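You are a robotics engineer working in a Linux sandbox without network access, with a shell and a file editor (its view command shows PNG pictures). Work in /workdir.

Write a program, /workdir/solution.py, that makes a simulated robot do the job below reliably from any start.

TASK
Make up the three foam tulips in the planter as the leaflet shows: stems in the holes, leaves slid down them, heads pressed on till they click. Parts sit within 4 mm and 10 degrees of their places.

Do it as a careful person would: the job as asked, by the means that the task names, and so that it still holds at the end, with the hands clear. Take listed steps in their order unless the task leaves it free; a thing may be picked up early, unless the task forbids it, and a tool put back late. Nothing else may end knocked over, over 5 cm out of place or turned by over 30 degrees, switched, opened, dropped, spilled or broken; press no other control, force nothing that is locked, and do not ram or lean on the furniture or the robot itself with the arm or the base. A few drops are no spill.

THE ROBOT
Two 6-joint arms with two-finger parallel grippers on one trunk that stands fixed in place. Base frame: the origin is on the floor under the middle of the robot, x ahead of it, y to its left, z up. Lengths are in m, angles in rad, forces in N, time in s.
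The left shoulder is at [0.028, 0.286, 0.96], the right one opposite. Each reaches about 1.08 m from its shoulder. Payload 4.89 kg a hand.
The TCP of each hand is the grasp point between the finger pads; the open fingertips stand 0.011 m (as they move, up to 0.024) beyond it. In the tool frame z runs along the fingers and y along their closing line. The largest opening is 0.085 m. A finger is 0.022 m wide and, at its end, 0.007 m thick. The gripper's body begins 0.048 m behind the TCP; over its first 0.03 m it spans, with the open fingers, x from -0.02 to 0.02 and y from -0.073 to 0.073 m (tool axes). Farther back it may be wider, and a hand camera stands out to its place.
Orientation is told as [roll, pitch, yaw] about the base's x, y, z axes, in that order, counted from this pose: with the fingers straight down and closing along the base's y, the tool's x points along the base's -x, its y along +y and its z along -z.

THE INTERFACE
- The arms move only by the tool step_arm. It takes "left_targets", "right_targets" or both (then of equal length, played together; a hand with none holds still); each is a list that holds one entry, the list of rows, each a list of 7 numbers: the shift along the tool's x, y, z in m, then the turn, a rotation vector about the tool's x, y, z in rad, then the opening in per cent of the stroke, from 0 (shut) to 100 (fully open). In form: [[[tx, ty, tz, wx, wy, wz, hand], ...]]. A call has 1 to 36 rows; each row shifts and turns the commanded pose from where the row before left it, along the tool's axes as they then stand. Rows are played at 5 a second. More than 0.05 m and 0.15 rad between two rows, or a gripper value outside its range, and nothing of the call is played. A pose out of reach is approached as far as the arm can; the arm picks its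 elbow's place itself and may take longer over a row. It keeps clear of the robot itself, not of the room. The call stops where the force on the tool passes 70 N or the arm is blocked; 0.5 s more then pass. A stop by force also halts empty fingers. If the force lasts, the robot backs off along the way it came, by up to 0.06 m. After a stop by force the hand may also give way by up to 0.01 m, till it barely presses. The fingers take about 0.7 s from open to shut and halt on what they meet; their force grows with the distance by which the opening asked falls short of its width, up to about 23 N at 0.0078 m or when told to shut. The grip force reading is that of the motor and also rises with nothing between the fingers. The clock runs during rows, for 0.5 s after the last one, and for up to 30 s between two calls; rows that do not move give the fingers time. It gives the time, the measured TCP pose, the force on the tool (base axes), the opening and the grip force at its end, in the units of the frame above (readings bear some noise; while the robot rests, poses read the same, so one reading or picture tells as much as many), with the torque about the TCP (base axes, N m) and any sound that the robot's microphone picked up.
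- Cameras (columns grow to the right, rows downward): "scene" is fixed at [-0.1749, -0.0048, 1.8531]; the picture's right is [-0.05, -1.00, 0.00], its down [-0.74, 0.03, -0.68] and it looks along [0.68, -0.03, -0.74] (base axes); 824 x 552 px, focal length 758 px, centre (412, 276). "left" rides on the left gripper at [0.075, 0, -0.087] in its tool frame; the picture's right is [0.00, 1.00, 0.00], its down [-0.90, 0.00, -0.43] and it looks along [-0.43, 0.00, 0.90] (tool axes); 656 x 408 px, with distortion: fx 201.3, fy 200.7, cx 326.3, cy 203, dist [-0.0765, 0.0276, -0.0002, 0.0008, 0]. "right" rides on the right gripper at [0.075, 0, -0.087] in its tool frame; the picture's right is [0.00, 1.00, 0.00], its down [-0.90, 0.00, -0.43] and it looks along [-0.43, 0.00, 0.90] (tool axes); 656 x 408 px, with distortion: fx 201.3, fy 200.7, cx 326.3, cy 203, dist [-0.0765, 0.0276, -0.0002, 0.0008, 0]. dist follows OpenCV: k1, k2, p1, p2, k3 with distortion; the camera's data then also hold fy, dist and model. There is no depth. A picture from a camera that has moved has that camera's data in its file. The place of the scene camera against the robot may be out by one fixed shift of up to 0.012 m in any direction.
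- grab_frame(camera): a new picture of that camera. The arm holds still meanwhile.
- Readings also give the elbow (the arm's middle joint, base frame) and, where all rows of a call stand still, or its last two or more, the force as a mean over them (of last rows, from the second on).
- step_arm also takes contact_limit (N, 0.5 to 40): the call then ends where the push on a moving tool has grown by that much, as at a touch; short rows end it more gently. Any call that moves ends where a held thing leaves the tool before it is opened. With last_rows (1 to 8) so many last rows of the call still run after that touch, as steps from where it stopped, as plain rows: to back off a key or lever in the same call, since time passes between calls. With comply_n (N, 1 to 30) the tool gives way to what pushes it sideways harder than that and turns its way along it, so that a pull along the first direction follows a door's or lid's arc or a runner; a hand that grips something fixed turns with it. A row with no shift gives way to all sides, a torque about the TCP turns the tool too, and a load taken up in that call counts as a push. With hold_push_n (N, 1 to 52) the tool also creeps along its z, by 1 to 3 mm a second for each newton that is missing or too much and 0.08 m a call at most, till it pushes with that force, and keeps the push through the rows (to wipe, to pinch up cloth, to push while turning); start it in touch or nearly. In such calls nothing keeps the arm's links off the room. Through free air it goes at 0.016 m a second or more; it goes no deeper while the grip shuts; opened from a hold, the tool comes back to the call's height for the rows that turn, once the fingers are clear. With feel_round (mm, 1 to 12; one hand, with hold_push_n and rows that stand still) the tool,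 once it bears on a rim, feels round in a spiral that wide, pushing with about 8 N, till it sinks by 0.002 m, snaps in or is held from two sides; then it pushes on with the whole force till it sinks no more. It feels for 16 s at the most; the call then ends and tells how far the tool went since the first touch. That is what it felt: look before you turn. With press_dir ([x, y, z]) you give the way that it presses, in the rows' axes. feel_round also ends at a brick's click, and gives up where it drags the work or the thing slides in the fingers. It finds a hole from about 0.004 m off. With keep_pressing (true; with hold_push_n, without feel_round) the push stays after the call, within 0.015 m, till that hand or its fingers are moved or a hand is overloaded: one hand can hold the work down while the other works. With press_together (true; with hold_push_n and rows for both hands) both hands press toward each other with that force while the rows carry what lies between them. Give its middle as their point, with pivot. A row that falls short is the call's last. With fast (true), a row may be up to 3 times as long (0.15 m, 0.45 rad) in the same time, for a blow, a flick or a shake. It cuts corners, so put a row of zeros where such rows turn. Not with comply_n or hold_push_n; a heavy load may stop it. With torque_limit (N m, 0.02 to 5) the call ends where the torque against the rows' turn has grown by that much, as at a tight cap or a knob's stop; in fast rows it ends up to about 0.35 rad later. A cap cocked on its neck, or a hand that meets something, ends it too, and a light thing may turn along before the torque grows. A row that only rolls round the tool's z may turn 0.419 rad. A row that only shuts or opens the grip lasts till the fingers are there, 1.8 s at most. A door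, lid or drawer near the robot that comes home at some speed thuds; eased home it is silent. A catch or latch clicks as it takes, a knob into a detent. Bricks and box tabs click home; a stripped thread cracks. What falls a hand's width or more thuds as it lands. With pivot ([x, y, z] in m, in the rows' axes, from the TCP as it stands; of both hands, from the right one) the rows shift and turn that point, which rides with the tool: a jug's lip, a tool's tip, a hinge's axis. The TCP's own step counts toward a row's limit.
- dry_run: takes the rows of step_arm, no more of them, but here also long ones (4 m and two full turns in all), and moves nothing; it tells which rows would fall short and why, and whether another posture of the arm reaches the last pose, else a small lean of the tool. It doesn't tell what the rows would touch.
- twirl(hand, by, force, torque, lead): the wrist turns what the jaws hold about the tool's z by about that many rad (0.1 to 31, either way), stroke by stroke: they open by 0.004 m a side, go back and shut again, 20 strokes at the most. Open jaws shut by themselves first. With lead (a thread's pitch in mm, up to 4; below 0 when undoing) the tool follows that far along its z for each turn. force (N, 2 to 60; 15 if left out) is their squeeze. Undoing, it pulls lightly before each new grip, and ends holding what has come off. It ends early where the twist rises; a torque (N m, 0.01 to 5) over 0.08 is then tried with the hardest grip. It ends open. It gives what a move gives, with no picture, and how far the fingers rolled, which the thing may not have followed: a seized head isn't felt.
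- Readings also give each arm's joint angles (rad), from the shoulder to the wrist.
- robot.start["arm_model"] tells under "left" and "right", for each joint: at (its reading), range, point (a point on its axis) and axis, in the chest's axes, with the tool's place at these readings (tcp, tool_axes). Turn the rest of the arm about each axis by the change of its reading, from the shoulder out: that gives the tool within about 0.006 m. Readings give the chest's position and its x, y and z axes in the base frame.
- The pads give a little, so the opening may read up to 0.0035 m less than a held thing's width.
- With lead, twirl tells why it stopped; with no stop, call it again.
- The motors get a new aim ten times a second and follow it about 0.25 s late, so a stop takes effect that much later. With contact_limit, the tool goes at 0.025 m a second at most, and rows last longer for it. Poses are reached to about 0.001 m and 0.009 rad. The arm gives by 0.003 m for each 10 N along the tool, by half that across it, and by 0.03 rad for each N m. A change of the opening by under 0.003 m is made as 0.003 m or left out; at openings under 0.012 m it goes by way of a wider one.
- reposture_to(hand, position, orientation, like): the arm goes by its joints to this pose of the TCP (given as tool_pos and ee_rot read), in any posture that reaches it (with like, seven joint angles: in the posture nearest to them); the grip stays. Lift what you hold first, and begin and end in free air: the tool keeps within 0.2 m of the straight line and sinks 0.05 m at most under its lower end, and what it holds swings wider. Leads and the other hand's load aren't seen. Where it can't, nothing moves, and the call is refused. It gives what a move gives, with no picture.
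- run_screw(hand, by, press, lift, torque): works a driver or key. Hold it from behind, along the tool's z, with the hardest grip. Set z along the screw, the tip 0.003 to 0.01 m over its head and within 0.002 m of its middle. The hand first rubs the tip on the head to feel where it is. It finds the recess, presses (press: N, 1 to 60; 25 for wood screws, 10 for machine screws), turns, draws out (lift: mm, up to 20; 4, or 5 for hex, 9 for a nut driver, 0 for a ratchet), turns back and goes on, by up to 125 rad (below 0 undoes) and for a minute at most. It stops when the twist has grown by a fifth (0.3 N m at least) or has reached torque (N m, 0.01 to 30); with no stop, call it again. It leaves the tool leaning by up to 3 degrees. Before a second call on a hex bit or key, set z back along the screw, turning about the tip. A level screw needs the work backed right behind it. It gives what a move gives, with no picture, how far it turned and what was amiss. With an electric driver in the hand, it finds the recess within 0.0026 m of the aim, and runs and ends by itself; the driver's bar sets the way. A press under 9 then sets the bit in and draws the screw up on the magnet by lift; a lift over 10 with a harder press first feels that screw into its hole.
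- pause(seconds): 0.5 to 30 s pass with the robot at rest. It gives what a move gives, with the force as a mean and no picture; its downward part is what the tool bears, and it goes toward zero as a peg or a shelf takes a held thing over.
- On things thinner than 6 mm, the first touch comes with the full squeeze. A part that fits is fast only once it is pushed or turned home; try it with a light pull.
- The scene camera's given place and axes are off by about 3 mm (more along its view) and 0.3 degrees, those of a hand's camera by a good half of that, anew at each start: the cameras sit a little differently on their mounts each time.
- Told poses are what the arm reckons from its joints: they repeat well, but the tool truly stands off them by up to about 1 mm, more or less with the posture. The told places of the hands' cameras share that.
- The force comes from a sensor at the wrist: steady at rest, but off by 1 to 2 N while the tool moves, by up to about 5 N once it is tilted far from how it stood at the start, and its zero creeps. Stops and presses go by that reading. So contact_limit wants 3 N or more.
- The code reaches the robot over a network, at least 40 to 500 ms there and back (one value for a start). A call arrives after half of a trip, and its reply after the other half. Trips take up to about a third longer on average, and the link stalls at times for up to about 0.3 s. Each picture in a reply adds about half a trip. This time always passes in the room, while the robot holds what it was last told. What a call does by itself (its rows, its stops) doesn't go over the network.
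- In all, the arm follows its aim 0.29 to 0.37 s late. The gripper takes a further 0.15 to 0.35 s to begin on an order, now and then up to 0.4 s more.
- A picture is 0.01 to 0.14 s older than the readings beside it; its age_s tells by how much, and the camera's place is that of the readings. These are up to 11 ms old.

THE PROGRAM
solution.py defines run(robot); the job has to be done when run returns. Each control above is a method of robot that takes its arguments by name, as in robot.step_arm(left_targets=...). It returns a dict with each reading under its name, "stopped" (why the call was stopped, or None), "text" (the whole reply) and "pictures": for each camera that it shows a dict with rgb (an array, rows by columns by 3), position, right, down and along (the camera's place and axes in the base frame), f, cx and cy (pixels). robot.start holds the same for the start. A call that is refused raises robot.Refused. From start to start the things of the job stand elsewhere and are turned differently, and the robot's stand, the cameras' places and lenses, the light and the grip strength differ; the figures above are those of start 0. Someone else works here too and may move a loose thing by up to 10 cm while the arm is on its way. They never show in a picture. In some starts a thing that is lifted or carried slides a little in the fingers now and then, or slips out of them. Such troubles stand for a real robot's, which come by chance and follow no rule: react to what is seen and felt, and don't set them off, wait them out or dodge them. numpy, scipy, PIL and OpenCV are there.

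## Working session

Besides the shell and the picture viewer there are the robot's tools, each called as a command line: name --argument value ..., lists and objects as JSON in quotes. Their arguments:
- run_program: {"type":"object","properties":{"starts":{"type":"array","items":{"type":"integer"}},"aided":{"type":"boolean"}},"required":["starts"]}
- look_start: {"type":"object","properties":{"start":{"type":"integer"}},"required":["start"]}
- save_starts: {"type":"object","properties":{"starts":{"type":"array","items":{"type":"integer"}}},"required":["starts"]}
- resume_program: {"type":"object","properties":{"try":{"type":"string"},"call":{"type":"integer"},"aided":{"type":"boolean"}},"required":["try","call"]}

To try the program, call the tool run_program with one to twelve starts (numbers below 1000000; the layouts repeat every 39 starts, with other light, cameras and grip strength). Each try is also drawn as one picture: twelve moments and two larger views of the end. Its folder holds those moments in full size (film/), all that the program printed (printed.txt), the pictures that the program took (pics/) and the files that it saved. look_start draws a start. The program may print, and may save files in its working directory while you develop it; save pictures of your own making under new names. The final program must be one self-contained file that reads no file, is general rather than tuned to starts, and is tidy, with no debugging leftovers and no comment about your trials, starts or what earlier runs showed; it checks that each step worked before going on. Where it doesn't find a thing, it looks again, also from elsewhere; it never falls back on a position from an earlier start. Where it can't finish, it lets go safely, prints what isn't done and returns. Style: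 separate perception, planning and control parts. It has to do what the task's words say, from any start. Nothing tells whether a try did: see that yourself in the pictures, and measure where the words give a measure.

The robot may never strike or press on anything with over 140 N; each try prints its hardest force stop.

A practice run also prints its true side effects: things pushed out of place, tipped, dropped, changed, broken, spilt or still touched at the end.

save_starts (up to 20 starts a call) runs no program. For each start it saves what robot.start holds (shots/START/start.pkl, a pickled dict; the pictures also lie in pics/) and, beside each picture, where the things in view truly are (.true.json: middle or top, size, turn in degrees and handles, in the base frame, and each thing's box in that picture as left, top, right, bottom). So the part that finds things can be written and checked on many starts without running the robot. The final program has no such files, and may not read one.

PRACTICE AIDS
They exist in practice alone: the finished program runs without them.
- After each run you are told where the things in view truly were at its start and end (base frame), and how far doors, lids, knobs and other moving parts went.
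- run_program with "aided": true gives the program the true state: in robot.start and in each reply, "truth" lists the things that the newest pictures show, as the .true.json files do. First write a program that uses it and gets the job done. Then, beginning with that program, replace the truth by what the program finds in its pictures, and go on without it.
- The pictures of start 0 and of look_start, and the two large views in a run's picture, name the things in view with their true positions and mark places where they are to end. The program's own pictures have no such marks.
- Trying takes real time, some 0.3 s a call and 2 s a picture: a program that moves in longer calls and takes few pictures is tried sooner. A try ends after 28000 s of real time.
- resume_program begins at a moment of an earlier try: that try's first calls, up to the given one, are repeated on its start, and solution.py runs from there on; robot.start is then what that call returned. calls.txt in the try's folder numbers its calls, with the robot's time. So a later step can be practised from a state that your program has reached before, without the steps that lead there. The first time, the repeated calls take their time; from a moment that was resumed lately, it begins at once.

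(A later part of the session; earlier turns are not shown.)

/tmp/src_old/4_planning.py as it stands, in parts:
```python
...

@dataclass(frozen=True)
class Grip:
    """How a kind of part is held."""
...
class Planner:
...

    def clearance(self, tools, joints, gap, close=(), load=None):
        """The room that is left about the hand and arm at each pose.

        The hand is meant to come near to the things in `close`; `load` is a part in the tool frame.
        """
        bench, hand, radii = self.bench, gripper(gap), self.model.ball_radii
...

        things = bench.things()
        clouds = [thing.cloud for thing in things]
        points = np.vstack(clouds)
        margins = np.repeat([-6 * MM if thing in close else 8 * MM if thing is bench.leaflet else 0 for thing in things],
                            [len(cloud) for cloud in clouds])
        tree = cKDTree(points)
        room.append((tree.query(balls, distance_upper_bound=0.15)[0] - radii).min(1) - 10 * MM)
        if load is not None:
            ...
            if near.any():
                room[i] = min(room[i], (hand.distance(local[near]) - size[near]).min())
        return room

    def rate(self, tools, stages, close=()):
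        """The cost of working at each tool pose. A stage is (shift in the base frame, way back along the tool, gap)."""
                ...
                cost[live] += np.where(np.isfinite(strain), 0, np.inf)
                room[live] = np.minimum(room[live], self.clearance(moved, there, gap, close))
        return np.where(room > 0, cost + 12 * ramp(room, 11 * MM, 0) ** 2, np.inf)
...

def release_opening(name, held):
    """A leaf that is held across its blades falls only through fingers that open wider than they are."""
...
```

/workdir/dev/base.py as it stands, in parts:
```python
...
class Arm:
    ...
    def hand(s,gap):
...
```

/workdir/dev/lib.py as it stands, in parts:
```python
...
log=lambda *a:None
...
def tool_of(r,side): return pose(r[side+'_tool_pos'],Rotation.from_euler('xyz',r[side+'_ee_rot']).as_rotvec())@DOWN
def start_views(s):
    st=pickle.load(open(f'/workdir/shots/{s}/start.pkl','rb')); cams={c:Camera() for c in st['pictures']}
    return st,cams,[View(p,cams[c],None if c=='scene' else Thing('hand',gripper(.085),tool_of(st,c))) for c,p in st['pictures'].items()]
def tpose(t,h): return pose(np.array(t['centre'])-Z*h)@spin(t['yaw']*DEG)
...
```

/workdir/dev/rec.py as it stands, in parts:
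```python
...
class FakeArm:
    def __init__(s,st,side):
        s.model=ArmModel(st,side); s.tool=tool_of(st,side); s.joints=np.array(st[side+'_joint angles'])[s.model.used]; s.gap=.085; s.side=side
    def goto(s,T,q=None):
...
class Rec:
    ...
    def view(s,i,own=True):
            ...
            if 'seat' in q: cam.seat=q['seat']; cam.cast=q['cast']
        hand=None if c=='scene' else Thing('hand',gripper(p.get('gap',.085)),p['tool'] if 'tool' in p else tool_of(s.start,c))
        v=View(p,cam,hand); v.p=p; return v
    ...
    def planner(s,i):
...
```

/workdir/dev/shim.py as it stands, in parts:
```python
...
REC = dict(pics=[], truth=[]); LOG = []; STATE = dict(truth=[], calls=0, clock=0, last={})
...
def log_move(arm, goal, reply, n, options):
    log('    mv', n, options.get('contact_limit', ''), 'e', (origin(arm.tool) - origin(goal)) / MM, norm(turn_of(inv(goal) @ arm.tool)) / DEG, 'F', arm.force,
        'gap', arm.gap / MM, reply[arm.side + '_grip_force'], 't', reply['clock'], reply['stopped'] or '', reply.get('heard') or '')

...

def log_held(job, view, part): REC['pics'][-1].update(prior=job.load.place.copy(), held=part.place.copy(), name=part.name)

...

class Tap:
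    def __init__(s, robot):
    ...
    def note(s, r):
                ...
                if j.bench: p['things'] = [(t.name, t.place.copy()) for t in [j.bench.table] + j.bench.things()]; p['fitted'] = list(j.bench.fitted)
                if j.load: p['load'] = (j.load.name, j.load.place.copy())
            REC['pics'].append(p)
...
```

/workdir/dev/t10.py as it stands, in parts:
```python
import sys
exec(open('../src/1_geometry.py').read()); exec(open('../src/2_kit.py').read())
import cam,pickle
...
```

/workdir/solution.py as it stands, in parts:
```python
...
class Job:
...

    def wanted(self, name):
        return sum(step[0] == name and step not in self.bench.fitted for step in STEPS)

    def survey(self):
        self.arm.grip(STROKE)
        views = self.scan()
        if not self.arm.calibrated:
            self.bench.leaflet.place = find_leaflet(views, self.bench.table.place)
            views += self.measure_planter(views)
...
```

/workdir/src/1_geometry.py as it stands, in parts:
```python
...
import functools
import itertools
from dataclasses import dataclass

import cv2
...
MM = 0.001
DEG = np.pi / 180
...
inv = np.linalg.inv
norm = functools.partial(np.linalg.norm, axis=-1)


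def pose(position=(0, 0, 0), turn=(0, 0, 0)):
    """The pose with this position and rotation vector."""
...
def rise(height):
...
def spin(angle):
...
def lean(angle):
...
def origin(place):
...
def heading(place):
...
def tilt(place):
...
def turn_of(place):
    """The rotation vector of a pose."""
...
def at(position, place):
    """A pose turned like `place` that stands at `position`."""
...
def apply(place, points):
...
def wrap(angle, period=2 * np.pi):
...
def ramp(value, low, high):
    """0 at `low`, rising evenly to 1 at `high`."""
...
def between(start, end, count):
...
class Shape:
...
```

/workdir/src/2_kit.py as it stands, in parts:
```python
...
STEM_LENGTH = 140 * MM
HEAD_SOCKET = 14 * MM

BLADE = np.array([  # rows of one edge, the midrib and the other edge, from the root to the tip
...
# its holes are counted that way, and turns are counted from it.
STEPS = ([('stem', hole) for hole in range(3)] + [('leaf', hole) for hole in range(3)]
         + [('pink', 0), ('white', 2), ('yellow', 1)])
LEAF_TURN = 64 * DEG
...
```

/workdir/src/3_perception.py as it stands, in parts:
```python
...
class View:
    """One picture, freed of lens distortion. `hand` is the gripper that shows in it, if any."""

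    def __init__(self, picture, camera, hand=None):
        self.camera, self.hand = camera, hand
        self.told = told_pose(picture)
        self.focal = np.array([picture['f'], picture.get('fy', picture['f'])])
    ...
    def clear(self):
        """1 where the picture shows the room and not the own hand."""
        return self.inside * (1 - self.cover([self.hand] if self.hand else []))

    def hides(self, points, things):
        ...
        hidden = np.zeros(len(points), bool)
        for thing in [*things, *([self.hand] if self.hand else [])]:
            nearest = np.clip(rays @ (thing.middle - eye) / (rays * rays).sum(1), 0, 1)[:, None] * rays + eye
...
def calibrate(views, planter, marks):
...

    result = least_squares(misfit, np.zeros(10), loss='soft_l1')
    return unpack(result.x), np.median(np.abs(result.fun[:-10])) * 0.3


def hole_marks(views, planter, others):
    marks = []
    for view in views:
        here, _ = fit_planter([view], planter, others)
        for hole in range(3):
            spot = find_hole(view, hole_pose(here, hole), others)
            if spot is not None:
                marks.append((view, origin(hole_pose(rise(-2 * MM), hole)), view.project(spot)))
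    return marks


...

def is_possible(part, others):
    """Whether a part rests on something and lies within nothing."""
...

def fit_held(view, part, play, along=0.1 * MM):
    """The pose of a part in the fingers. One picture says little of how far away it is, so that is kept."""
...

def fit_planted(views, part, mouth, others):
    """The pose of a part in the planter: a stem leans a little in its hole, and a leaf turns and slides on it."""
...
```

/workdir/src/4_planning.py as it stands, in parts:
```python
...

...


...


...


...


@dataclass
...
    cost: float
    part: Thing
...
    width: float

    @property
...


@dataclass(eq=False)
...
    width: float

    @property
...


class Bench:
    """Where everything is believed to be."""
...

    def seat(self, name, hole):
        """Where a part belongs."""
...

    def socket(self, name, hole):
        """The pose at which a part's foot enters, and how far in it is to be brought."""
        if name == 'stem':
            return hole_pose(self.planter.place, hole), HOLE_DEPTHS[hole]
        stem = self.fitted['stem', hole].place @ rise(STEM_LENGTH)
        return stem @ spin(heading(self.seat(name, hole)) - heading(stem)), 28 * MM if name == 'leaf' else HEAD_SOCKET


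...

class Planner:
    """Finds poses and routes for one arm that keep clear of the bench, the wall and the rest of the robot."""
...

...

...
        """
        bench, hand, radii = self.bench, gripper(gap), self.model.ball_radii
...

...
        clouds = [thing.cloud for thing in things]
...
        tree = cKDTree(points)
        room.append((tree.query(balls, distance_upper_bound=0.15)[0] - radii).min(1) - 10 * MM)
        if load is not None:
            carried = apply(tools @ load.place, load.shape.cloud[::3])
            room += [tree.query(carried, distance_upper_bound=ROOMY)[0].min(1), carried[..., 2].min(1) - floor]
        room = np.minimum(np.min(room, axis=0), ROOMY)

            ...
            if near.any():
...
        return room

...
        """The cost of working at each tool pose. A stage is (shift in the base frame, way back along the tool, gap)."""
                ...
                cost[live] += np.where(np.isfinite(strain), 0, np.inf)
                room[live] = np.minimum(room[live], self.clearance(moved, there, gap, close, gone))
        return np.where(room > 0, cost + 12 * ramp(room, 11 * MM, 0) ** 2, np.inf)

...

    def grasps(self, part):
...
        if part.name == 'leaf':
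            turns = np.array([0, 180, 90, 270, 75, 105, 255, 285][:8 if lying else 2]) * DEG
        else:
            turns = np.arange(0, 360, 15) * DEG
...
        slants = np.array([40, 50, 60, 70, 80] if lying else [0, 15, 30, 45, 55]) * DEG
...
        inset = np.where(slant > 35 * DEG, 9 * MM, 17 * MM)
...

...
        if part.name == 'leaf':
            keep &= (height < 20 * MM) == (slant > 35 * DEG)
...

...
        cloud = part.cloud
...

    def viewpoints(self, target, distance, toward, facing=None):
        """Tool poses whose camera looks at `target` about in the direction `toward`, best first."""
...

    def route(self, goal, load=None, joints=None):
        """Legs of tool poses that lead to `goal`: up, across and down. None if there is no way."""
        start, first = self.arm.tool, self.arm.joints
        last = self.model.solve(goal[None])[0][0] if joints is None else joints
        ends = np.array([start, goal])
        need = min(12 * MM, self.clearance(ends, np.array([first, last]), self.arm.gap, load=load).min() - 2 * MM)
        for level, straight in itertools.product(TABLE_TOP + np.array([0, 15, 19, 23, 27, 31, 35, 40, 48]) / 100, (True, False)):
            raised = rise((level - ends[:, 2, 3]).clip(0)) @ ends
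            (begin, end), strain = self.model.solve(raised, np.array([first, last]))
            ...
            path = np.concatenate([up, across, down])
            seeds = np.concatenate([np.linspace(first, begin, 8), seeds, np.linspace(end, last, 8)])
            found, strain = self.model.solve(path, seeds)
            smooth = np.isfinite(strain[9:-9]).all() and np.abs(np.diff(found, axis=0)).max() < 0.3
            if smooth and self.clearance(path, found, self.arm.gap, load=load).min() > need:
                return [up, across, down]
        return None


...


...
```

```bash
cd /workdir/runs; for d in 01[01]_*; do echo $d; grep -h 'refit' $d/log.txt | awk '{printf "%s:%s/%s ", substr($6,2,2),$4,$5}'; echo; grep -h ' held' $d/log.txt | awk '{printf "%s:%s/%s ", substr($7,2,1),substr($4,3),substr($5,1,3)}'; echo; done | cut -c1-420
```

```text
010_start0
st:0.57/0.52 st:0.71/0.81 st:0.79/1.00 st:0.86/1.00 le:0.77/0.97 le:0.87/1.00 le:0.82/0.97 pi:0.72/1.00 wh:0.75/1.00 
s:46/0.9 s:57/0.9 s:60/0.9 s:54/0.9 s:58/0.9 s:65/0.9 s:62/1.0 s:71/1.0 s:70/1.0 l:82/1.0 l:84/1.0 l:84/1.0 l:86/1.0 l:87/1.0 l:87/1.0 l:86/1.0 l:79/1.0 l:79/1.0 p:58/1.0 p:58/1.0 p:59/1.0 w:64/1.0 w:57/1.0 w:70/1.0 
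011_start1
st:0.53/0.52 st:0.81/1.00 st:0.82/1.00 st:0.87/1.00 le:0.78/0.97 le:0.76/0.97 le:0.90/1.00 pi:0.71/1.00 wh:0.69/1.00 ye:0.87/1.00 
s:58/1.0 s:60/1.0 s:70/1.0 s:73/1.0 s:56/1.0 s:59/1.0 s:63/1.0 s:63/1.0 s:66/1.0 s:63/0.9 l:84/1.0 l:86/1.0 l:86/1.0 l:84/1.0 l:86/1.0 l:85/1.0 l:89/1.0 l:92/1.0 l:92/1.0 0:/e p:56/1.0 p:55/1.0 p:55/1.0 w:66/1.0 w:65/1.0 w:56/1.0 y:41/1.0 y:45/1.0 y:68/1.0 
011_start2
st:0.59/0.44 st:0.80/1.00 st:0.83/1.00 st:0.80/1.00 le:0.77/0.97 le:0.78/0.97 le:0.84/1.00 pi:0.69/1.00 wh:0.71/1.00 ye:0.86/1.00 
s:85/1.0 s:75/1.0 s:81/1.0 s:85/1.0 s:75/1.0 s:77/1.0 s:85/1.0 s:79/1.0 s:78/1.0 l:85/1.0 l:77/1.0 l:79/1.0 l:80/1.0 l:86/1.0 l:88/1.0 l:79/1.0 l:88/1.0 l:89/1.0 p:55/1.0 p:57/1.0 p:55/1.0 w:61/1.0 w:49/1.0 w:50/1.0 y:45/1.0 y:44/1.0 y:63/1.0 y:70/1.0 y:63/1.0 y:66/1.0 y:63/1.0 
011_start3
st:0.62/0.56 st:0.65/0.67 st:0.72/0.81 st:0.86/1.00 le:0.79/0.97 le:0.88/1.00 le:0.78/0.97 wh:0.71/1.00 ye:0.84/1.00 
s:50/0.9 s:57/0.8 s:77/0.8 s:54/1.0 s:60/0.9 s:61/1.0 s:61/0.9 s:61/0.9 s:57/0.8 l:88/1.0 l:79/1.0 l:81/1.0 l:88/1.0 l:88/1.0 l:92/1.0 l:85/1.0 l:86/1.0 l:85/1.0 w:65/1.0 w:48/1.0 w:66/1.0 .:/e y:54/1.0 y:44/1.0 y:66/1.0 
011_start4
st:0.58/0.56 st:0.74/0.93 st:0.86/1.00 st:0.76/1.00 le:0.80/0.97 le:0.83/0.97 
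s:54/1.0 s:57/0.9 s:62/1.0 s:65/1.0 s:65/1.0 s:69/1.0 s:54/0.9 s:61/0.9 s:56/0.9 l:86/1.0 l:82/1.0 l:87/1.0 l:37/0.9 l:37/0.9 l:38/1.0 
011_start6
st:0.57/0.56 st:0.84/1.00 st:0.82/1.00 st:0.79/1.00 le:0.81/0.97 le:0.77/0.97 pi:0.71/1.00 
s:56/0.9 s:74/0.9 s:76/0.9 s:70/1.0 s:86/1.0 s:89/1.0 s:90/1.0 s:85/1.0 s:85/1.0 s:87/1.0 l:86/1.0 l:73/1.0 l:73/1.0 l:78/1.0 l:82/1.0 l:82/1.0 .:/e i:e/rig e:m/did 
011_start7
st:0.66/0.63 st:0.66/0.59 st:0.81/1.00 st:0.72/1.00 le:0.76/0.97 le:0.81/None le:0.00/0.00 le:0.93/1.00 pi:0.86/1.00 wh:0.75/1.00 ye:0.75/1.00 
s:56/0.8 s:63/1.0 s:61/1.0 s:84/1.0 s:69/1.0 s:70/1.0 s:80/1.0 s:73/1.0 s:73/1.0 l:89/1.0 l:88/1.0 l:87/1.0 l:90/1.0 l:88/1.0 l:88/1.0 l:80/1.0 l:59/0.7 l:58/0.6 p:63/1.0 p:61/1.0 p:63/1.0 w:58/1.0 w:40/1.0 w:59/1.0 y:52/1.0 y:49/1.0 y:63/1.0 
011_start8
st:0.54/0.70 st:0.61/0.89 st:0.60/0.77 le:0.77/0.97 le:0.79/0.97 le:0.92/1.00 pi:0.69/1.00 wh:0.74/0.85 ye:0.78/1.00 
s:39/0.8 s:49/0.9 s:54/1.0 s:54/1.0 s:50/0.8 s:46/0.9 s:56/0.9 s:45/0.9 s:57/1.0 l:81/1.0 l:83/1.0 l:84/1.0 l:88/1.0 l:86/1.0 l:85/1.0 l:88/1.0 l:89/1.0 l:88/1.0 p:65/1.0 p:58/0.9 p:57/0.8 w:60/0.6 w:56/0.5 w:55/0.5 y:57/1.0 y:57/1.0 y:63/1.0 
011_start9
st:0.64/0.59 st:0.83/0.93 st:0.80/0.89 st:0.64/1.00 le:0.80/0.97 le:0.91/1.00 pi:0.63/1.00 wh:0.74/1.00 ye:0.86/1.00 
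s:62/0.9 s:57/0.9 s:62/1.0 s:55/1.0 s:60/1.0 s:62/0.9 s:49/1.0 s:59/1.0 s:64/1.0 l:75/1.0 l:82/1.0 l:80/1.0 l:91/1.0 l:88/1.0 l:92/1.0 .:/e p:45/1.0 p:47/1.0 p:53/1.0 p:59/1.0 w:62/1.0 w:45/1.0 w:36/1.0 y:37/1.0 y:44/0.9 y:64/1.0 
```

```bash
cd /workdir; cp -r src /tmp/src_old; python - <<'E'
import re
s=open('src/4_planning.py').read()

a=s.index('@dataclass(frozen=True)\nclass Grip'); b=s.index('class Bench:')
s=s[:a]+'''# For each kind of part: the heights over its foot at which it may be held for fitting, and its width there.
GRIPS = {'stem': ((116 * MM, 100 * MM), 6 * MM), 'leaf': ((25 * MM, 31 * MM, 14 * MM), 19 * MM),
         **dict.fromkeys(HEADS, ((35 * MM,), 34.5 * MM))}


def is_lying(place):
    return tilt(place) > 25 * DEG


def opening_for(width):
    """The opening with which the fingers come to a thing of this width and leave it."""
    return np.clip(width + 12 * MM, 24 * MM, STROKE)


def squeeze_for(width):
    """The opening to ask for so as to hold a thing of this width without crushing it."""
    return width - 5 * MM if width > 12 * MM else 0


@dataclass
class Grasp:
    cost: float
    part: Thing
    tool: np.ndarray
    width: float

    @property
    def load(self):
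        return Load(self.part.name, self.part.shape, inv(self.tool) @ self.part.place, self.width)


@dataclass(eq=False)
class Load(Thing):
    """A part in the fingers. Its place is counted in the tool frame."""
    width: float

    @property
    def release(self):
        """The opening that lets it go: a leaf held across its blades has to fall through between the fingers."""
        return 70 * MM if self.name == 'leaf' and abs(self.place[1, 0]) > 0.5 else opening_for(self.width)


'''+s[b:]

a=s.index('@dataclass\nclass Plan:'); b=s.index('class Planner:')
s=s[:a]+s[b:]

s=s.replace('''    def clearance(self, tools, joints, gap, close=(), load=None):
        """The room that is left about the hand and arm at each pose.

        The hand is meant to come near to the things in `close`; `load` is a part in the tool frame.
        """''','''    def clearance(self, tools, joints, gap, close=(), gone=(), load=None):
        """The room that is left about the hand, the arm and the load at each pose.

        The hand is meant to come near to the things in `close`, and those in `gone` will not be there.
        """''')
s=s.replace('''        things = bench.things()
        clouds = [thing.cloud for thing in things]
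        points = np.vstack(clouds)
        margins = np.repeat([-6 * MM if thing in close else 8 * MM if thing is bench.leaflet else 0 for thing in things],
                            [len(cloud) for cloud in clouds])
        tree = cKDTree(points)
''','''        things = [*bench.things([*close, *gone]), *close]
        clouds = [thing.cloud for thing in things]
        points, counts = np.vstack(clouds), [len(cloud) for cloud in clouds]
        margins = np.repeat([8 * MM * (thing is bench.leaflet) for thing in things], counts)
        scales = np.concatenate([np.repeat([4 if thing in close else 1 for thing in things], counts), np.ones(len(others) + 12)])
        tree = cKDTree(points)
''')
s=s.replace("room[i] = min(room[i], (hand.distance(local[near]) - size[near]).min())","room[i] = min(room[i], ((hand.distance(local[near]) - size[near]) * scales[near]).min())")
s=s.replace("def rate(self, tools, stages, close=()):","def rate(self, tools, stages, close=(), gone=()):")
s=s.replace("self.clearance(moved, there, gap, close))","self.clearance(moved, there, gap, close, gone))")

a=s.index('    def grasps(self, part):'); b=s.index('    def viewpoints(')
s=s[:a]+'''    def rate_grasps(self, part, tools, width):
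        """The cost of coming to a part at each tool pose, and of lifting it."""
        opening = opening_for(width)
        stages = [(0 * Z, back * MM, opening) for back in (0, 15, 35, 70)] + [(up * MM * Z, 0, opening) for up in (25, 60)]
        return self.rate(tools, stages, [part])

    def grasps(self, part):
        """The grasps in which a part can go on to be fitted, grouped by how it then sits in the hand."""
        (heights, width), lying = GRIPS[part.name], is_lying(part.place)
        frame = part.place
        if part.name == 'leaf':
            turns = np.array([0, 180, 90, 270, 75, 105, 255, 285][:8 if lying else 2]) * DEG
        else:
            turns = np.arange(0, 360, 15) * DEG
            frame = frame @ spin(np.arctan2(-frame[2, 1], -frame[2, 0]) if lying else 0)
        slants = np.array([40, 50, 60, 70, 80] if lying else [0, 15, 30, 45, 55]) * DEG
        turn, slant, height = np.array(list(itertools.product(turns, slants, heights))).T
        inset = np.where(slant > 35 * DEG, 9 * MM, 17 * MM)
        tips = off_table(frame @ rise(height) @ spin(turn) @ lean(-slant) @ DOWN @ rise(inset), opening_for(width))

        spine = apply(inv(tips) @ frame @ rise(height), np.outer(np.arange(-20, 20) * MM, Z))
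        bite = on_pads(spine).sum(1) * MM
        keep = (bite > 7 * MM) & (tilt(tips @ DOWN) < 58 * DEG) & (np.abs(tips[:, 2, 1]) < 0.35)
        if part.name == 'leaf':
            keep &= (height < 20 * MM) == (slant > 35 * DEG)
        tools, groups = tips @ rise(-fingertip(width)), {}
        cost = (slant / (20 * DEG) + 2 * ramp(bite, 16 * MM, 6 * MM) + 5 * np.abs(tools[:, 2, 1])
                + 0.3 * (height != heights[0]) + np.where(keep, 0, np.inf))
        if keep.any():
            cost[keep] += self.rate_grasps(part, tools[keep], width)
        for i in np.argsort(cost)[:np.isfinite(cost).sum()]:
            groups.setdefault((slant[i], height[i], round(turn[i] / DEG) % 180 * (part.name == 'leaf')),
                              Grasp(cost[i], part, tools[i], width))
        return list(groups.values())

    def holds(self, part):
        """Grasps at any spot and any way round, which do for carrying a part to another place."""
        cloud = part.cloud
        spots = np.vstack([part.middle, apply(part.place, max(probes(part.shape).values(), key=len)[:10])])
        turn, slant, spot = np.array(list(itertools.product(range(0, 360, 15), (0, 20, 40), range(len(spots))))).T
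        tips = pose(spots[spot]) @ spin(heading(part.place) + turn * DEG) @ lean(-slant * DEG) @ DOWN @ rise(12 * MM)
        tips, widths, cost = off_table(tips, 0), np.zeros(len(tips)), np.full(len(tips), np.inf)
        for i, local in enumerate(apply(inv(tips), cloud)):
            held, wider = local[on_pads(local, -2 * MM)], local[on_pads(local, 2 * MM)]
            if len(held) > 10:
                low, high = held[:, 1].min(), held[:, 1].max()
                near, far = held[held[:, 1] < low + 1.2 * MM, ::2], held[held[:, 1] > high - 1.2 * MM, ::2]
                skew = norm(near[:, None] - far).min() / (high - low + 1 * MM)
                if skew < 0.3 and np.ptp(wider[:, 1]) < min(high - low + 2 * MM, STROKE - 10 * MM):
                    tips[i], widths[i] = tips[i] @ pose((low + high) / 2 * Y), high - low
                    lever = norm((origin(tips[i] @ rise(-12 * MM)) - part.middle)[:2])
                    cost[i] = 3 + 5 * skew + slant[i] / 20 + lever / (8 * MM)
        tools, classes = tips @ rise(-fingertip(widths)), np.ceil(widths / (4 * MM)) * 4 * MM
        for width in np.unique(classes[np.isfinite(cost)]):
            chosen = np.isfinite(cost) & (classes == width)
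            cost[chosen] += self.rate_grasps(part, tools[chosen], width)
        return [Grasp(cost[i], part, tools[i], widths[i]) for i in np.flatnonzero(np.isfinite(cost))]

    def placing(self, load, hole, gone=()):
        """The best turn about its socket for a load, as (cost, turn)."""
        socket, depth = self.bench.socket(load.name, hole)
        turns = np.arange(0, 360, 180 if load.name == 'leaf' else 15) * DEG
        stages = ([(0 * Z, back * MM, load.release) for back in (0, 20, 50)]
                  + [(up * Z, 0, load.width) for up in (depth, depth + HOVER)])
        close = [self.bench.fitted['stem', hole]] if load.name != 'stem' else []
        cost = self.rate(socket @ rise(-depth) @ spin(turns) @ inv(load.place), stages, close, gone)
        return cost.min(), turns[cost.argmin()]

    def plan(self, part, holes):
        """The best way to bring a part to one of the holes, as (cost, grasp, hole); the cost is inf if there is none."""
        best = (np.inf, None, None)
        for grasp, hole in itertools.product(self.grasps(part), holes):
            if grasp.cost < best[0] - 0.5:
                cost = grasp.cost + self.placing(grasp.load, hole, [part])[0]
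                best = (cost, grasp, hole) if cost < best[0] - 0.5 else best
        return best

    def resting_places(self, load):
        """Poses of the load on free parts of the table, best first: standing if it can be, else as it hangs."""
        bench, hanging = self.bench, self.arm.tool @ load.place
        spots = apply(bench.table.place, box(np.arange(-0.4, 0.41, 0.02), np.arange(-0.15, 0.14, 0.02), [0]))
        room = cKDTree(np.vstack([thing.cloud for thing in bench.things()])[:, :2]).query(spots[:, :2])[0]
        cost = 8 * ramp(room, 0.11, 0.03) + 4 * norm(spots - origin(bench.planter.place))
        chosen = []
        for i in np.argsort(cost):
            if len(chosen) < 10 and room[i] > 0.04 and all(norm(spots[i] - spots[k]) > 0.05 for k in chosen):
                chosen.append(i)
        attitudes = [np.eye(4)] * (load.name != 'stem') + [hanging] * bool(is_lying(hanging))
        stages = [(0 * Z, back * MM, opening_for(load.width)) for back in (0, 30, 70)] + [(60 * MM * Z, 0, load.width)]
        found = []
        for attitude, i in itertools.product(attitudes, chosen):
            places = spin(np.arange(0, 360, 20) * DEG) @ at(-apply(at(0 * Z, attitude), load.shape.middle[None])[0], attitude)
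            places = pose(spots[i]) @ rise(-apply(places[0], load.shape.cloud)[:, 2].min()) @ places
            tools = places @ inv(load.place)
            costs = cost[i] + self.rate(tools, stages) + 8 * ramp(tilt(tools @ DOWN), 45 * DEG, 80 * DEG)
            found += [(costs.min() + 3 * (attitude is hanging), places[costs.argmin()])]
        return [place for total, place in sorted(found, key=lambda entry: entry[0]) if np.isfinite(total)]

'''+s[b:]
a=s.index('def release_opening')
s=s[:a]+'''def on_pads(points, margin=0):
    """Which points, counted from the middle of the fingertips, lie between the pads."""
    return (np.abs(points[..., 0]) < 11 * MM + margin) & (np.abs(points[..., 2] + PAD_LENGTH / 2) < PAD_LENGTH / 2 + margin)


def off_table(tips, opening):
    """Raises poses of the middle of the fingertips till the fingers are clear of the table."""
    corners = box((-11 * MM, 11 * MM), np.array([-1, 1]) * (opening / 2 + 7 * MM), [0])
    return rise((TABLE_TOP + 1 * MM - apply(tips, corners)[..., 2].min(1)).clip(0)) @ tips


'''
open('src/4_planning.py','w').write(s)
E
cat > dev/t22.py <<'E'
from rec import *
# planning on recorded benches: every loose part, with stems fitted
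for d in sys.argv[1:]:
    R=Rec(d); i=[k for k,p in enumerate(R.pics) if len(p.get('things',[]))>8][0]; P=R.planner(i); B=P.bench
    B.loose=[p for p in B.loose if p.name!='stem']
    for h in range(3): B.fitted['stem',h]=Thing('stem',PARTS['stem'],B.seat('stem',h))
    out=[]
    for p in list(B.loose):
        t0=time.time(); holes=[0,2,1] if p.name=='leaf' else [dict(STEPS[6:])[p.name]]
        c,g,h=P.plan(p,holes); s='%s%s %.1f'%(p.name[:2],'L'*int(is_lying(p.place)),c)
        if g: s+=' s%d'%round(tilt(g.load.place@DOWN)/DEG)
        if c>9:
            H=sorted(P.grasps(p)+P.holds(p),key=lambda g:g.cost); s+=' HOLDS %d'%len(H)
            if H:
                g=H[0]; s+=' c%.1f w%.0f tilt%d'%(g.cost,g.width/MM,tilt(g.tool@DOWN)/DEG)+str(np.round(origin(inv(p.place)@g.tool)/MM))
                keep=P.arm.tool,P.arm.joints; P.arm.goto(rise(.06)@g.tool); B.loose.remove(p); RP=P.resting_places(g.load)
                s+=' rest %d'%len(RP)+str([(round(tilt(r)/DEG),round(P.plan(Thing(p.name,p.shape,r),holes)[0],1)) for r in RP[:3]]); B.loose.append(p); P.arm.tool,P.arm.joints=keep
            s+=' %.1fs'%(time.time()-t0)
        out.append(s)
    print(d,' | '.join(out))
E
cd dev; python t22.py 010_start0 011_start{1,2,3,4,6,7,8,9}
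```

```text
010_start0 yeL inf HOLDS 76 c3.4 w36 tilt0[ 3. 10. 28.] rest 5[(99, np.float64(4.1)), (99, np.float64(4.9)), (99, np.float64(4.4))] 2.1s | pi 1.4 s15 | wh 0.0 s0 | le 0.4 s0 | le inf HOLDS 102 c3.3 w62 tilt0[-0.  0. 81.] rest 5[(0, np.float64(0.3)), (0, np.float64(1.7)), (0, np.float64(0.3))] 1.7s | le inf HOLDS 93 c3.3 w62 tilt0[ 0.  0. 81.] rest 5[(0, np.float64(0.3)), (0, np.float64(1.6)), (0, np.float64(0.3))] 1.8s
011_start1 ye 0.1 s0 | pi 0.3 s0 | wh 0.1 s0 | le 0.4 s0 | le 0.5 s0 | le 0.4 s0
011_start2 ye 0.0 s0 | pi 0.2 s0 | wh 0.1 s0 | le 0.7 s0 | le 0.5 s0 | le 3.5 s0
011_start3 ye 0.9 s15 | piL inf HOLDS 108 c3.7 w35 tilt0[18.  1. 23.] rest 6[(98, inf), (98, np.float64(3.9)), (98, np.float64(5.4))] 2.5s | wh 0.1 s0 | le 0.9 s0 | le 0.4 s0 | le 12.7 s30 HOLDS 102 c3.1 w62 tilt0[ 0.  0. 81.] rest 5[(0, np.float64(0.7)), (0, np.float64(0.4)), (0, np.float64(0.4))] 1.6s
011_start4 ye 0.1 s0 | pi 0.1 s0 | wh 0.3 s0 | le 0.8 s0 | le 0.7 s0 | le 0.6 s0
011_start6 ye 0.3 s0 | pi 0.0 s0 | wh 0.4 s0 | le inf HOLDS 117 c3.2 w62 tilt0[ 0.  0. 81.] rest 3[(0, np.float64(0.4)), (0, np.float64(0.4)), (0, np.float64(0.3))] 1.7s | le 0.2 s0 | le 6.7 s0
011_start7 ye 0.3 s0 | pi 0.1 s0 | wh 0.4 s0 | le 0.4 s0 | le 0.6 s0 | leL 7.2 s70
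011_start8 ye 0.1 s0 | pi 2.0 s15 | wh 0.1 s0 | le 2.6 s15 | le 0.2 s0 | le 0.5 s0
011_start9 ye 0.1 s0 | pi 0.0 s0 | wh 0.3 s0 | le 0.5 s0 | le inf HOLDS 78 c3.6 w62 tilt0[ 0.  0. 81.] rest 5[(0, np.float64(0.7)), (0, np.float64(0.4)), (0, np.float64(0.6))] 1.7s | le 0.6 s0
```

```bash
cd /workdir; python - <<'E'
s=open('src/3_perception.py').read()
s=s.replace('''    """One picture, freed of lens distortion. `hand` is the gripper that shows in it, if any."""

    def __init__(self, picture, camera, hand=None):
        self.camera, self.hand = camera, hand
''','''    """One picture, freed of lens distortion. `own` lists what rides with the camera: the hand and its load."""

    def __init__(self, picture, camera, own=()):
        self.camera, self.own = camera, own
''')
s=s.replace("return self.inside * (1 - self.cover([self.hand] if self.hand else []))","return self.inside * (1 - self.cover(self.own))")
s=s.replace("for thing in [*things, *([self.hand] if self.hand else [])]:","for thing in [*things, *self.own]:")
s=s.replace('''    marks = []
    for view in views:
        here, _ = fit_planter([view], planter, others)
        for hole in range(3):
            spot = find_hole(view, hole_pose(here, hole), others)
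            if spot is not None:
                marks.append((view, origin(hole_pose(rise(-2 * MM), hole)), view.project(spot)))
    return marks
''','''    """Where each hole shows: by its dark spot, or by the soil's outline once a stem stands in the planter."""
    marks = []
    for view in views:
        here, quality = fit_planter([view], planter, others)
        for hole in range(3):
            if any(other.name == 'stem' for other in others):
                spot = origin(hole_pose(here @ rise(-2 * MM), hole)) if quality > 0.6 else None
            else:
                spot = find_hole(view, hole_pose(here, hole), others)
            if spot is not None:
                marks.append((view, origin(hole_pose(rise(-2 * MM), hole)), view.project(spot)))
    return marks
''')
a=s.index('def fit_held('); b=s.index('def fit_planted(')
s=s[:a]+'''def fit_held(view, part):
    """The pose of a part in the fingers, and the share of its outline found.

    One picture says little of how far away the part is, so that is kept unless it fits far better slid down.
    """
    play = 4 * DEG if part.name == 'leaf' else 1 * DEG
    best = (-np.inf, None, None)
    for slide in np.arange(0, 1 if part.name == 'stem' else 25, 4) * MM:
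        start = rise(-slide) @ part.place
        frame = pose(origin(start), Rotation.align_vectors([origin(start) - origin(view.place)], [Z])[0].as_rotvec())
        place, quality = fit(part.shape, start, [view], [2 * MM, 2 * MM, 0.1 * MM, play, play, play], frame, reach=8)
        rating = quality - norm(origin(place) - origin(start)) / (25 * MM) - 0.08 * (slide > 0)
        best = max(best, (rating, place, quality), key=lambda entry: entry[0])
    return best[1:]


'''+s[b:]
open('src/3_perception.py','w').write(s)

s=open('src/4_planning.py').read()
s=s.replace('''    width: float

    @property
    def release(self):''','''    width: float
    sure: bool = True

    @property
    def release(self):''')
s=s.replace('''            carried = apply(tools @ load.place, load.shape.cloud[::3])
''','''            carried = apply(tools @ load.place, load.shape.cloud[::3])
            carried = np.hstack([carried, carried - SLIP * Z])
''')
s=s.replace('''EYE = ''','''SLIP = 20 * MM           # how far a load may have slid down unnoticed
EYE = ''')
a=s.index('    def placing('); b=s.index('    def resting_places(')
s=s[:a]+'''    def placing(self, load, gone=()):
        """The best hole for a load and the best turn about it, as (cost, hole, turn)."""
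        best = (np.inf, None, None)
        turns = np.arange(0, 360, 180 if load.name == 'leaf' else 15) * DEG
        for hole in self.bench.open_holes(load.name):
            socket, depth = self.bench.socket(load.name, hole)
            stages = ([(0 * Z, back * MM, load.release) for back in (0, 20, 50)]
                      + [(up * Z, 0, load.width) for up in (depth, depth + HOVER)])
            close = [self.bench.fitted['stem', hole]] if load.name != 'stem' else []
            cost = self.rate(socket @ rise(-depth) @ spin(turns) @ inv(load.place), stages, close, gone)
            if cost.min() < best[0] - 0.5:
                best = (cost.min(), hole, turns[cost.argmin()])
        return best

    def plan(self, part):
        """The best grasp for bringing a part to its place, as (cost, grasp); the cost is inf if there is none."""
        best = (np.inf, None)
        for grasp in self.grasps(part):
            if grasp.cost < best[0] - 0.5:
                best = min(best, (grasp.cost + self.placing(grasp.load, [part])[0], grasp), key=first)
        return best

'''+s[b:]
s=s.replace('''        attitudes = [np.eye(4)] * (load.name != 'stem') + [hanging] * bool(is_lying(hanging))
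''','''        attitudes = [np.eye(4)] + [hanging] * bool(is_lying(hanging))
''')
s=s.replace("found += [(costs.min() + 3 * (attitude is hanging), places[costs.argmin()])]","found.append((costs.min() + 3 * ((attitude is hanging) != (load.name == 'stem')), places[costs.argmin()]))")
s=s.replace("sorted(found, key=lambda entry: entry[0])","sorted(found, key=first)")
s=s.replace('''    def viewpoints(''','''    def pinch(self, leaf, turn):
        """A tool pose whose fingers, as they close round a blade of a fitted leaf, turn the leaf by `turn`."""
        side, slant, flip = np.array(list(itertools.product((0, 180), (0, 15, 30, 45), (0, 180)))).T * DEG
        tools = (leaf.place @ spin(turn + side) @ pose(PINCH_POINT) @ lean(slant) @ spin(flip) @ DOWN
                 @ rise(3 * MM - fingertip(PINCH_GAP)))
        stages = [(0 * Z, back * MM, gap) for back in (0, 20, 50) for gap in (PINCH_GAP, PINCH_OPENING)]
        cost = self.rate(tools, stages, gone=[leaf]) + slant / (30 * DEG)
        return tools[cost.argmin()] if np.isfinite(cost.min()) else None

    def thumb(self, head):
        """A tool pose whose shut fingertips stand on a fitted head."""
        tools = pose(origin(head.place @ rise(HEAD_HEIGHT))) @ spin(np.arange(0, 360, 15) * DEG) @ DOWN @ rise(-fingertip(0))
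        cost = self.rate(tools, [(up * MM * Z, 0, 0) for up in (-4, 50)], gone=[head])
        return tools[cost.argmin()] if np.isfinite(cost.min()) else None

    def viewpoints(''')
s=s.replace('''TRUNK = ''','''PINCH_POINT = np.array([25, 0, 67]) * MM    # where a blade is pinched to turn a leaf
PINCH_GAP, PINCH_OPENING = 15 * MM, 36 * MM
TRUNK = ''',1)
s=s.replace('''    def seat(self, name, hole):''','''    def wanted(self, name):
        """The holes that still lack a part of this kind."""
        return [hole for kind, hole in STEPS if kind == name and (name, hole) not in self.fitted]

    def open_holes(self, name):
        return [hole for hole in self.wanted(name) if name == 'stem' or ('stem', hole) in self.fitted]

    def seat(self, name, hole):''')
s=s.replace('''        need = min(12 * MM, self.clearance(ends, np.array([first, last]), self.arm.gap, load=load).min() - 2 * MM)
        for level, straight in itertools.product(TABLE_TOP + np.array([0, 15, 19, 23, 27, 31, 35, 40, 48]) / 100, (True, False)):
''','''        need = min(12 * MM, self.clearance(ends, np.array([now, last]), self.arm.gap, load=load).min() - 2 * MM)
        levels = TABLE_TOP + np.array([0, 15, 19, 23, 27, 31, 35, 40, 48]) / 100
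        for wide, level, straight in itertools.product(dict.fromkeys([12 * MM, need]), levels, (True, False)):
''')
s=s.replace("def route(self, goal, load=None, joints=None):","def route(self, goal, joints=None):")
s=s.replace("start, first = self.arm.tool, self.arm.joints","start, now, load = self.arm.tool, self.arm.joints, self.arm.load")
s=s.replace("np.array([first, last])","np.array([now, last])").replace("np.linspace(first, begin, 8)","np.linspace(now, begin, 8)")
s=s.replace('''            smooth = np.isfinite(strain[9:-9]).all() and np.abs(np.diff(found, axis=0)).max() < 0.3
            if smooth and self.clearance(path, found, self.arm.gap, load=load).min() > need:
                return [up, across, down]
''','''            if np.isfinite(strain[9:-9]).all() and np.abs(np.diff(found, axis=0)).max() < 0.3:
                room = self.clearance(path, found, self.arm.gap, load=load)
                if room.min() > need and room[8:-8].min() > wide:
                    return [up, across, down]
''')
open('src/4_planning.py','w').write(s)

s=open('src/1_geometry.py').read()
s=s.replace("import itertools\n","import itertools\nimport operator\n")
s=s.replace("norm = functools.partial(np.linalg.norm, axis=-1)\n","norm = functools.partial(np.linalg.norm, axis=-1)\nfirst = operator.itemgetter(0)\n")
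open('src/1_geometry.py','w').write(s)
s=open('src/2_kit.py').read()
s=s.replace("HEAD_SOCKET = 14 * MM\n","HEAD_HEIGHT = 59 * MM\nHEAD_SOCKET = 14 * MM\n")
s=s.replace('''STEPS = ([('stem', hole) for hole in range(3)] + [('leaf', hole) for hole in range(3)]
         + [('pink', 0), ('white', 2), ('yellow', 1)])''','''STEPS = [(name, hole) for name in ('stem', 'leaf') for hole in (0, 2, 1)] + [('pink', 0), ('white', 2), ('yellow', 1)]''')
open('src/2_kit.py','w').write(s)
s=open('src/3_perception.py').read()
s=s.replace("key=lambda entry: entry[0])","key=first)")
open('src/3_perception.py','w').write(s)
E
cat > src/5_control.py <<'E'
# =============================================================================
# Control
# =============================================================================

TOUCH = 3.5    # N


class Setback(Exception):
    """Something did not go as planned."""


class Arm:
    """One arm with its gripper and its camera."""

    def __init__(self, robot, side):
        self.robot, self.side = robot, side
        self.model, self.camera = ArmModel(robot.start, side), Camera()
        self.opening, self.load = STROKE, None
        self.calibrated = False
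        self.clicks = 0
        self.read(robot.start)

    def read(self, reply):
        turn = Rotation.from_euler('xyz', reply[f'{self.side}_ee_rot']).as_rotvec()
        self.tool = pose(reply[f'{self.side}_tool_pos'], turn) @ DOWN
        self.joints = np.array(reply[f'{self.side}_joint angles'])[self.model.used]
        self.gap = reply[f'{self.side}_finger_gap']
        self.clicks += any(word in str(reply.get('heard')) for word in ('snap', 'click'))

    @property
    def held(self):
        """The load, in the base frame."""
        return Thing(self.load.name, self.load.shape, self.tool @ self.load.place)

    def play(self, poses, **options):
        """Leads the tool through poses, one a row. Returns whether a touch, if asked for, stopped it."""
        for begin in range(0, len(poses), 36):
            part = poses[begin:begin + 36]
            steps = inv(np.concatenate([[self.tool], part[:-1]])) @ part
            rows = np.column_stack([origin(steps), turn_of(steps), np.full(len(steps), 100 * self.opening / STROKE)])
            try:
                reply = self.robot.step_arm(**{f'{self.side}_targets': [rows.tolist()]}, **options)
            except self.robot.Refused as refusal:
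                raise Setback(f'a move was refused: {refusal}') from refusal
            self.read(reply)
            log_move(self, part[-1], reply, len(part), options) #DEBUG
            if options and 'force' in str(reply['stopped']):
                return True
            if reply['stopped']:
                raise Setback(f'a move was stopped: {reply["stopped"]}')
        return False

    def follow(self, legs, step=45 * MM):
        """Moves through free air along legs of poses, slowing at the corners."""
        rows, here = [], self.tool
        for leg in legs:
            rows.append(paced(np.concatenate([[here], leg]), step, 0.135, eased=True))
            here = leg[-1]
        for path in (np.concatenate([*rows, [here]]), None):
            self.play(between(self.tool, here, 3) if path is None else path)
            miss = norm(origin(self.tool) - origin(here))
            if miss < 4 * MM:
                return
            if miss > 25 * MM:
                break
        raise Setback(f'the {self.side} arm fell short of its goal')

    def move(self, goal):
        self.follow([goal[None]], 25 * MM)

    def line_up(self, goal, tip=0 * Z):
        """Makes small moves till the point `tip` of the tool frame is just where `goal` has it."""
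        for _ in range(3):
            if norm((apply(self.tool, tip[None]) - apply(goal, tip[None]))[0] * (1, 1, 0.5)) > 0.6 * MM:
                self.move(goal)

    def feel(self, goal, limit=TOUCH, step=2 * MM):
        """Moves slowly toward a pose till the push has grown by `limit`. Returns whether it was stopped."""
        return self.play(paced(np.array([self.tool, goal]), step, 0.03), contact_limit=limit)

    def grip(self, opening):
        if opening != self.opening:
            self.opening = opening
            self.play(np.array([self.tool] * 2))

    def release(self, opening):
        """Lets go and draws the fingers back."""
        self.load = None
        self.grip(opening)
        self.move(self.tool @ rise(-60 * MM))

    def take_picture(self):
        return self.robot.grab_frame(camera=self.side)['pictures'][self.side]

    def view(self, picture, *loads):
        return View(picture, self.camera, [Thing('hand', gripper(self.gap), self.tool), *loads])


E
cat > src/6_job.py <<'E'
# =============================================================================
# The job
# =============================================================================

STANDOFF = 70 * MM          # how far before a grasp the hand stops for a last look
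CRAMPED = 9                 # the cost of a plan from which on it is better to make room first
ATTEMPTS = 8
LEAF_TOLERANCE = 5 * DEG
HEAD_TOLERANCE = 2.3 * MM
PRESSES = (26, 33, 40)      # N


class Job:
    def __init__(self, robot):
        self.robot = robot
        self.arms = [Arm(robot, side) for side in ('left', 'right')]
        self.scene = Camera()
        self.bench = self.arm = self.planner = None
        self.pending = None     # the step whose part was last brought to the planter
        self.clicked = set()
        self.scans = 0

    # --- Getting about ---------------------------------------------------------------------------

    def use(self, arm):
        """Makes `arm` the working one and parks the other."""
        other, = (each for each in self.arms if each is not arm)
        self.arm, self.planner = other, Planner(other, arm, self.bench)
        self.travel(other.model.tools(other.model.parked[None])[0], other.model.parked)
        self.arm, self.planner = arm, Planner(arm, other, self.bench)

    def travel(self, goal, joints=None):
        legs = self.planner.route(goal, joints)
        if legs is None:
            raise Setback('there is no free way')
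        self.arm.follow(legs)

    def look(self):
        """A view from the working hand, whose load is checked in it."""
        arm, picture = self.arm, self.arm.take_picture()
        if arm.load is None:
            return arm.view(picture)
        self.track(arm.view(picture))
        return arm.view(picture, arm.held)

    def look_at(self, target, distance, toward, facing=None):
        """A list with one view of the target, or with none if the hand cannot get there."""
        for goal in self.planner.viewpoints(target, distance, toward, facing):
            legs = self.planner.route(goal)
            if legs:
                self.arm.follow(legs)
                return [self.look()]
        return []

    def look_at_planter(self, directions, height=0, distance=0.21):
        planter = self.bench.planter.place
        return [view for toward in directions
                for view in self.look_at(origin(hole_pose(planter, 1)) + height * Z, distance, planter[:3, :3] @ toward)]

    # --- Finding things --------------------------------------------------------------------------

    def find_bench(self):
        """Finds the planter, the table and the leaflet, raising the hands for new pictures if need be."""
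        pictures = self.robot.start['pictures']
        for _ in range(4):
            views = [View(pictures['scene'], self.scene)] + [arm.view(pictures[arm.side]) for arm in self.arms]
            planter, score = find_planter(views, (0.6, 0), 1.0)
            if score > 0.45:
                break
            for arm in self.arms:
                arm.move(pose([-0.03, 0.08 if arm.side == 'left' else -0.08, 0.06]) @ arm.tool)
            pictures = {name: self.robot.grab_frame(camera=name)['pictures'][name] for name in pictures}
        else:
            raise Setback('the planter is not to be seen')
        learn_cast(views, origin(planter), 0.2)
        table, _ = find_table(views, planter)
        if planter[:3, 1] @ table[:3, 1] < 0:
            planter = planter @ spin(np.pi)
        self.bench = Bench(table, find_leaflet(views, table), planter)
        log('bench', score, self.bench.planter, self.bench.leaflet) #DEBUG
        middle = origin(planter) + 0.1 * table[:3, 0]
        self.use(min(self.arms, key=lambda arm: norm(arm.model.points[0] - middle)))

    def scan(self):
        """Views all along the table, each time from another side."""
        table, slant = self.bench.table.place, (0, 0.35, -0.35)[self.scans % 3]
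        self.scans += 1
        return [view for along in (0.33, 0.155, -0.02, -0.195, -0.37)
                for view in self.look_at(origin(table @ pose([along + slant / 10, -0.05, 0])), 0.39,
                                         table[:3, :3] @ (slant, 0.35, -1), heading(table) + np.pi / 2)]

    def locate_planter(self, views):
        """Finds the planter anew if it is not where it was, and measures it. Returns close views of it."""
        bench = self.bench
        planter, quality = fit_planter(views, bench.planter.place, bench.fitted.values())
        if quality < 0.5:
            planter, _ = find_planter(views, origin(bench.planter.place), 0.3, [bench.leaflet])
            if planter[:3, 0] @ bench.planter.place[:3, 0] < 0:
                planter = planter @ spin(np.pi)
            bench.move_planter(planter)
            planter, quality = fit_planter(views, planter, bench.fitted.values())
        log('planter q', quality) #DEBUG
        if quality < 0.35:
            raise Setback('the planter is not to be seen')
        bench.move_planter(planter)
        close = self.look_at_planter([(0.45, 0, -1), (0, 0.8, -1), (0, 0.2, -1), (-0.45, 0, -1)])
        if not self.arm.calibrated:
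            learn_cast(views + close, origin(planter), 0.2)
            marks = hole_marks(views + close, planter, [bench.leaflet, *bench.fitted.values()])
            if len(marks) < 6:
                raise Setback('the holes are not to be seen')
            bench.move_planter(calibrate(views + close, planter, marks))
            self.arm.calibrated = True
            log('planter', len(close), len(marks), origin(self.arm.camera.seat) / MM, turn_of(self.arm.camera.seat) / DEG) #DEBUG
        else:
            self.check_planter(close)
        log('planter', bench.planter) #DEBUG
        return close

    def check_planter(self, views):
        """Makes sure that the planter is where it was, and follows it if it has been nudged."""
        bench = self.bench
        planter, quality = fit_planter(views, bench.planter.place, bench.fitted.values())
        change = inv(bench.planter.place) @ planter
        log('  planter', quality, origin(change) / MM, heading(change) / DEG) #DEBUG
        if quality < 0.4:
            raise Setback('the planter is no longer where it was')
        if norm(origin(change)) > 1.5 * MM or abs(heading(change)) > 1.2 * DEG:
            bench.move_planter(planter)

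    def face_planter(self, views):
        """Settles which side of the planter is its front, by the print on it."""
        bench = self.bench
        for toward in (None, (0, -0.9, -1), (0.5, 1, -1), (-0.5, 1, -1)):
            views = views + self.look_at_planter([toward] if toward else [])
            for turn in (0, np.pi):
                side = bench.planter.place @ spin(turn)
                printed = print_on_side(views, side, [bench.leaflet])
                if printed is not None:
                    log('print', turn, printed) #DEBUG
                    bench.move_planter(side if printed > 0.02 else side @ spin(np.pi))
                    return
        raise Setback("the planter's sides are not to be seen")

    def survey(self):
        """Finds where everything is."""
        arm, bench = self.arm, self.bench
        if arm.load is None:
            arm.grip(STROKE)
        views = self.scan()
        if not bench.surveyed:
            bench.leaflet.place = find_leaflet(views, bench.table.place)
        close = self.locate_planter(views)
        if not bench.surveyed:
            self.face_planter(views + close)
        if self.pending and arm.load is None:
            self.confirm(close)
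        views += close
        bench.holders, bench.loose = [], []
        bench.holders = find_holders(views, bench.table.place, bench.things())
        for name in ('yellow', 'pink', 'white', 'leaf', 'stem'):
            count = len(bench.wanted(name)) - bool(arm.load and arm.load.name == name)
            bench.loose += find_parts(name, views, bench.things(), bench.table, bench.on_table, count)
        bench.surveyed = True
        log('stock', *bench.holders, *bench.loose) #DEBUG

    def measure(self, views, step):
        """Measures the part of a step in the planter. Returns it, or None if it does not show there."""
        bench, (name, hole) = self.bench, step
        known = bench.fitted.get(step)
        part, others = Thing(name, PARTS[name], known.place if known else bench.seat(*step)), bench.things([known])
        part.place, quality = fit_planted(views, part, hole_pose(bench.planter.place, hole), others)
        shares = [share for view in views for share in [presence(view, part, others)] if share is not None]
        log('  measure', step, quality, np.array(shares), part, 'off', *bench.error(part, hole)) #DEBUG
        return part if quality > 0.35 and np.mean(shares or [1]) > 0.5 else None

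    def confirm(self, views):
        """Counts the pending step as done if its part shows in its place."""
        part = self.measure(views, self.pending)
        if part:
            self.bench.fitted[self.pending], self.pending = part, None
        return part is not None

    # --- Picking up and setting down -------------------------------------------------------------

    def pick(self, grasp):
        arm, bench, part = self.arm, self.bench, grasp.part
        log('PICK', part, grasp.cost, 'slant', tilt(grasp.load.place @ DOWN) / DEG, 'w', grasp.width / MM) #DEBUG
        arm.grip(opening_for(grasp.width))
        self.travel(grasp.tool @ rise(-STANDOFF))
        view, others, former = self.look(), bench.things([part]), part.place
        part.place, quality = fit_loose(view, part, others)
        share = presence(view, part, others)
        log('  refit', quality, share, part) #DEBUG
        if quality < 0.35 or (share is not None and share < 0.35):
            raise Setback(f'the {part.name} part is no longer where it was')
        tool = part.place @ inv(former) @ grasp.tool
        arm.move(tool @ rise(-STANDOFF))
        if arm.feel(tool, 5, 5 * MM) and norm(origin(arm.tool) - origin(tool)) > 3 * MM:
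            arm.move(tool @ rise(-STANDOFF))
            raise Setback(f'something is in the way of the {part.name} part')
        arm.line_up(tool)
        arm.grip(squeeze_for(grasp.width))
        arm.load = Load(part.name, part.shape, inv(arm.tool) @ part.place, grasp.width)
        arm.load.place[1, 3] = (inv(tool) @ part.place)[1, 3]
        bench.loose.remove(part)
        arm.feel(rise(30 * MM) @ tool, 8, 3 * MM)
        arm.move(rise(75 * MM) @ tool)
        self.look()

    def track(self, view):
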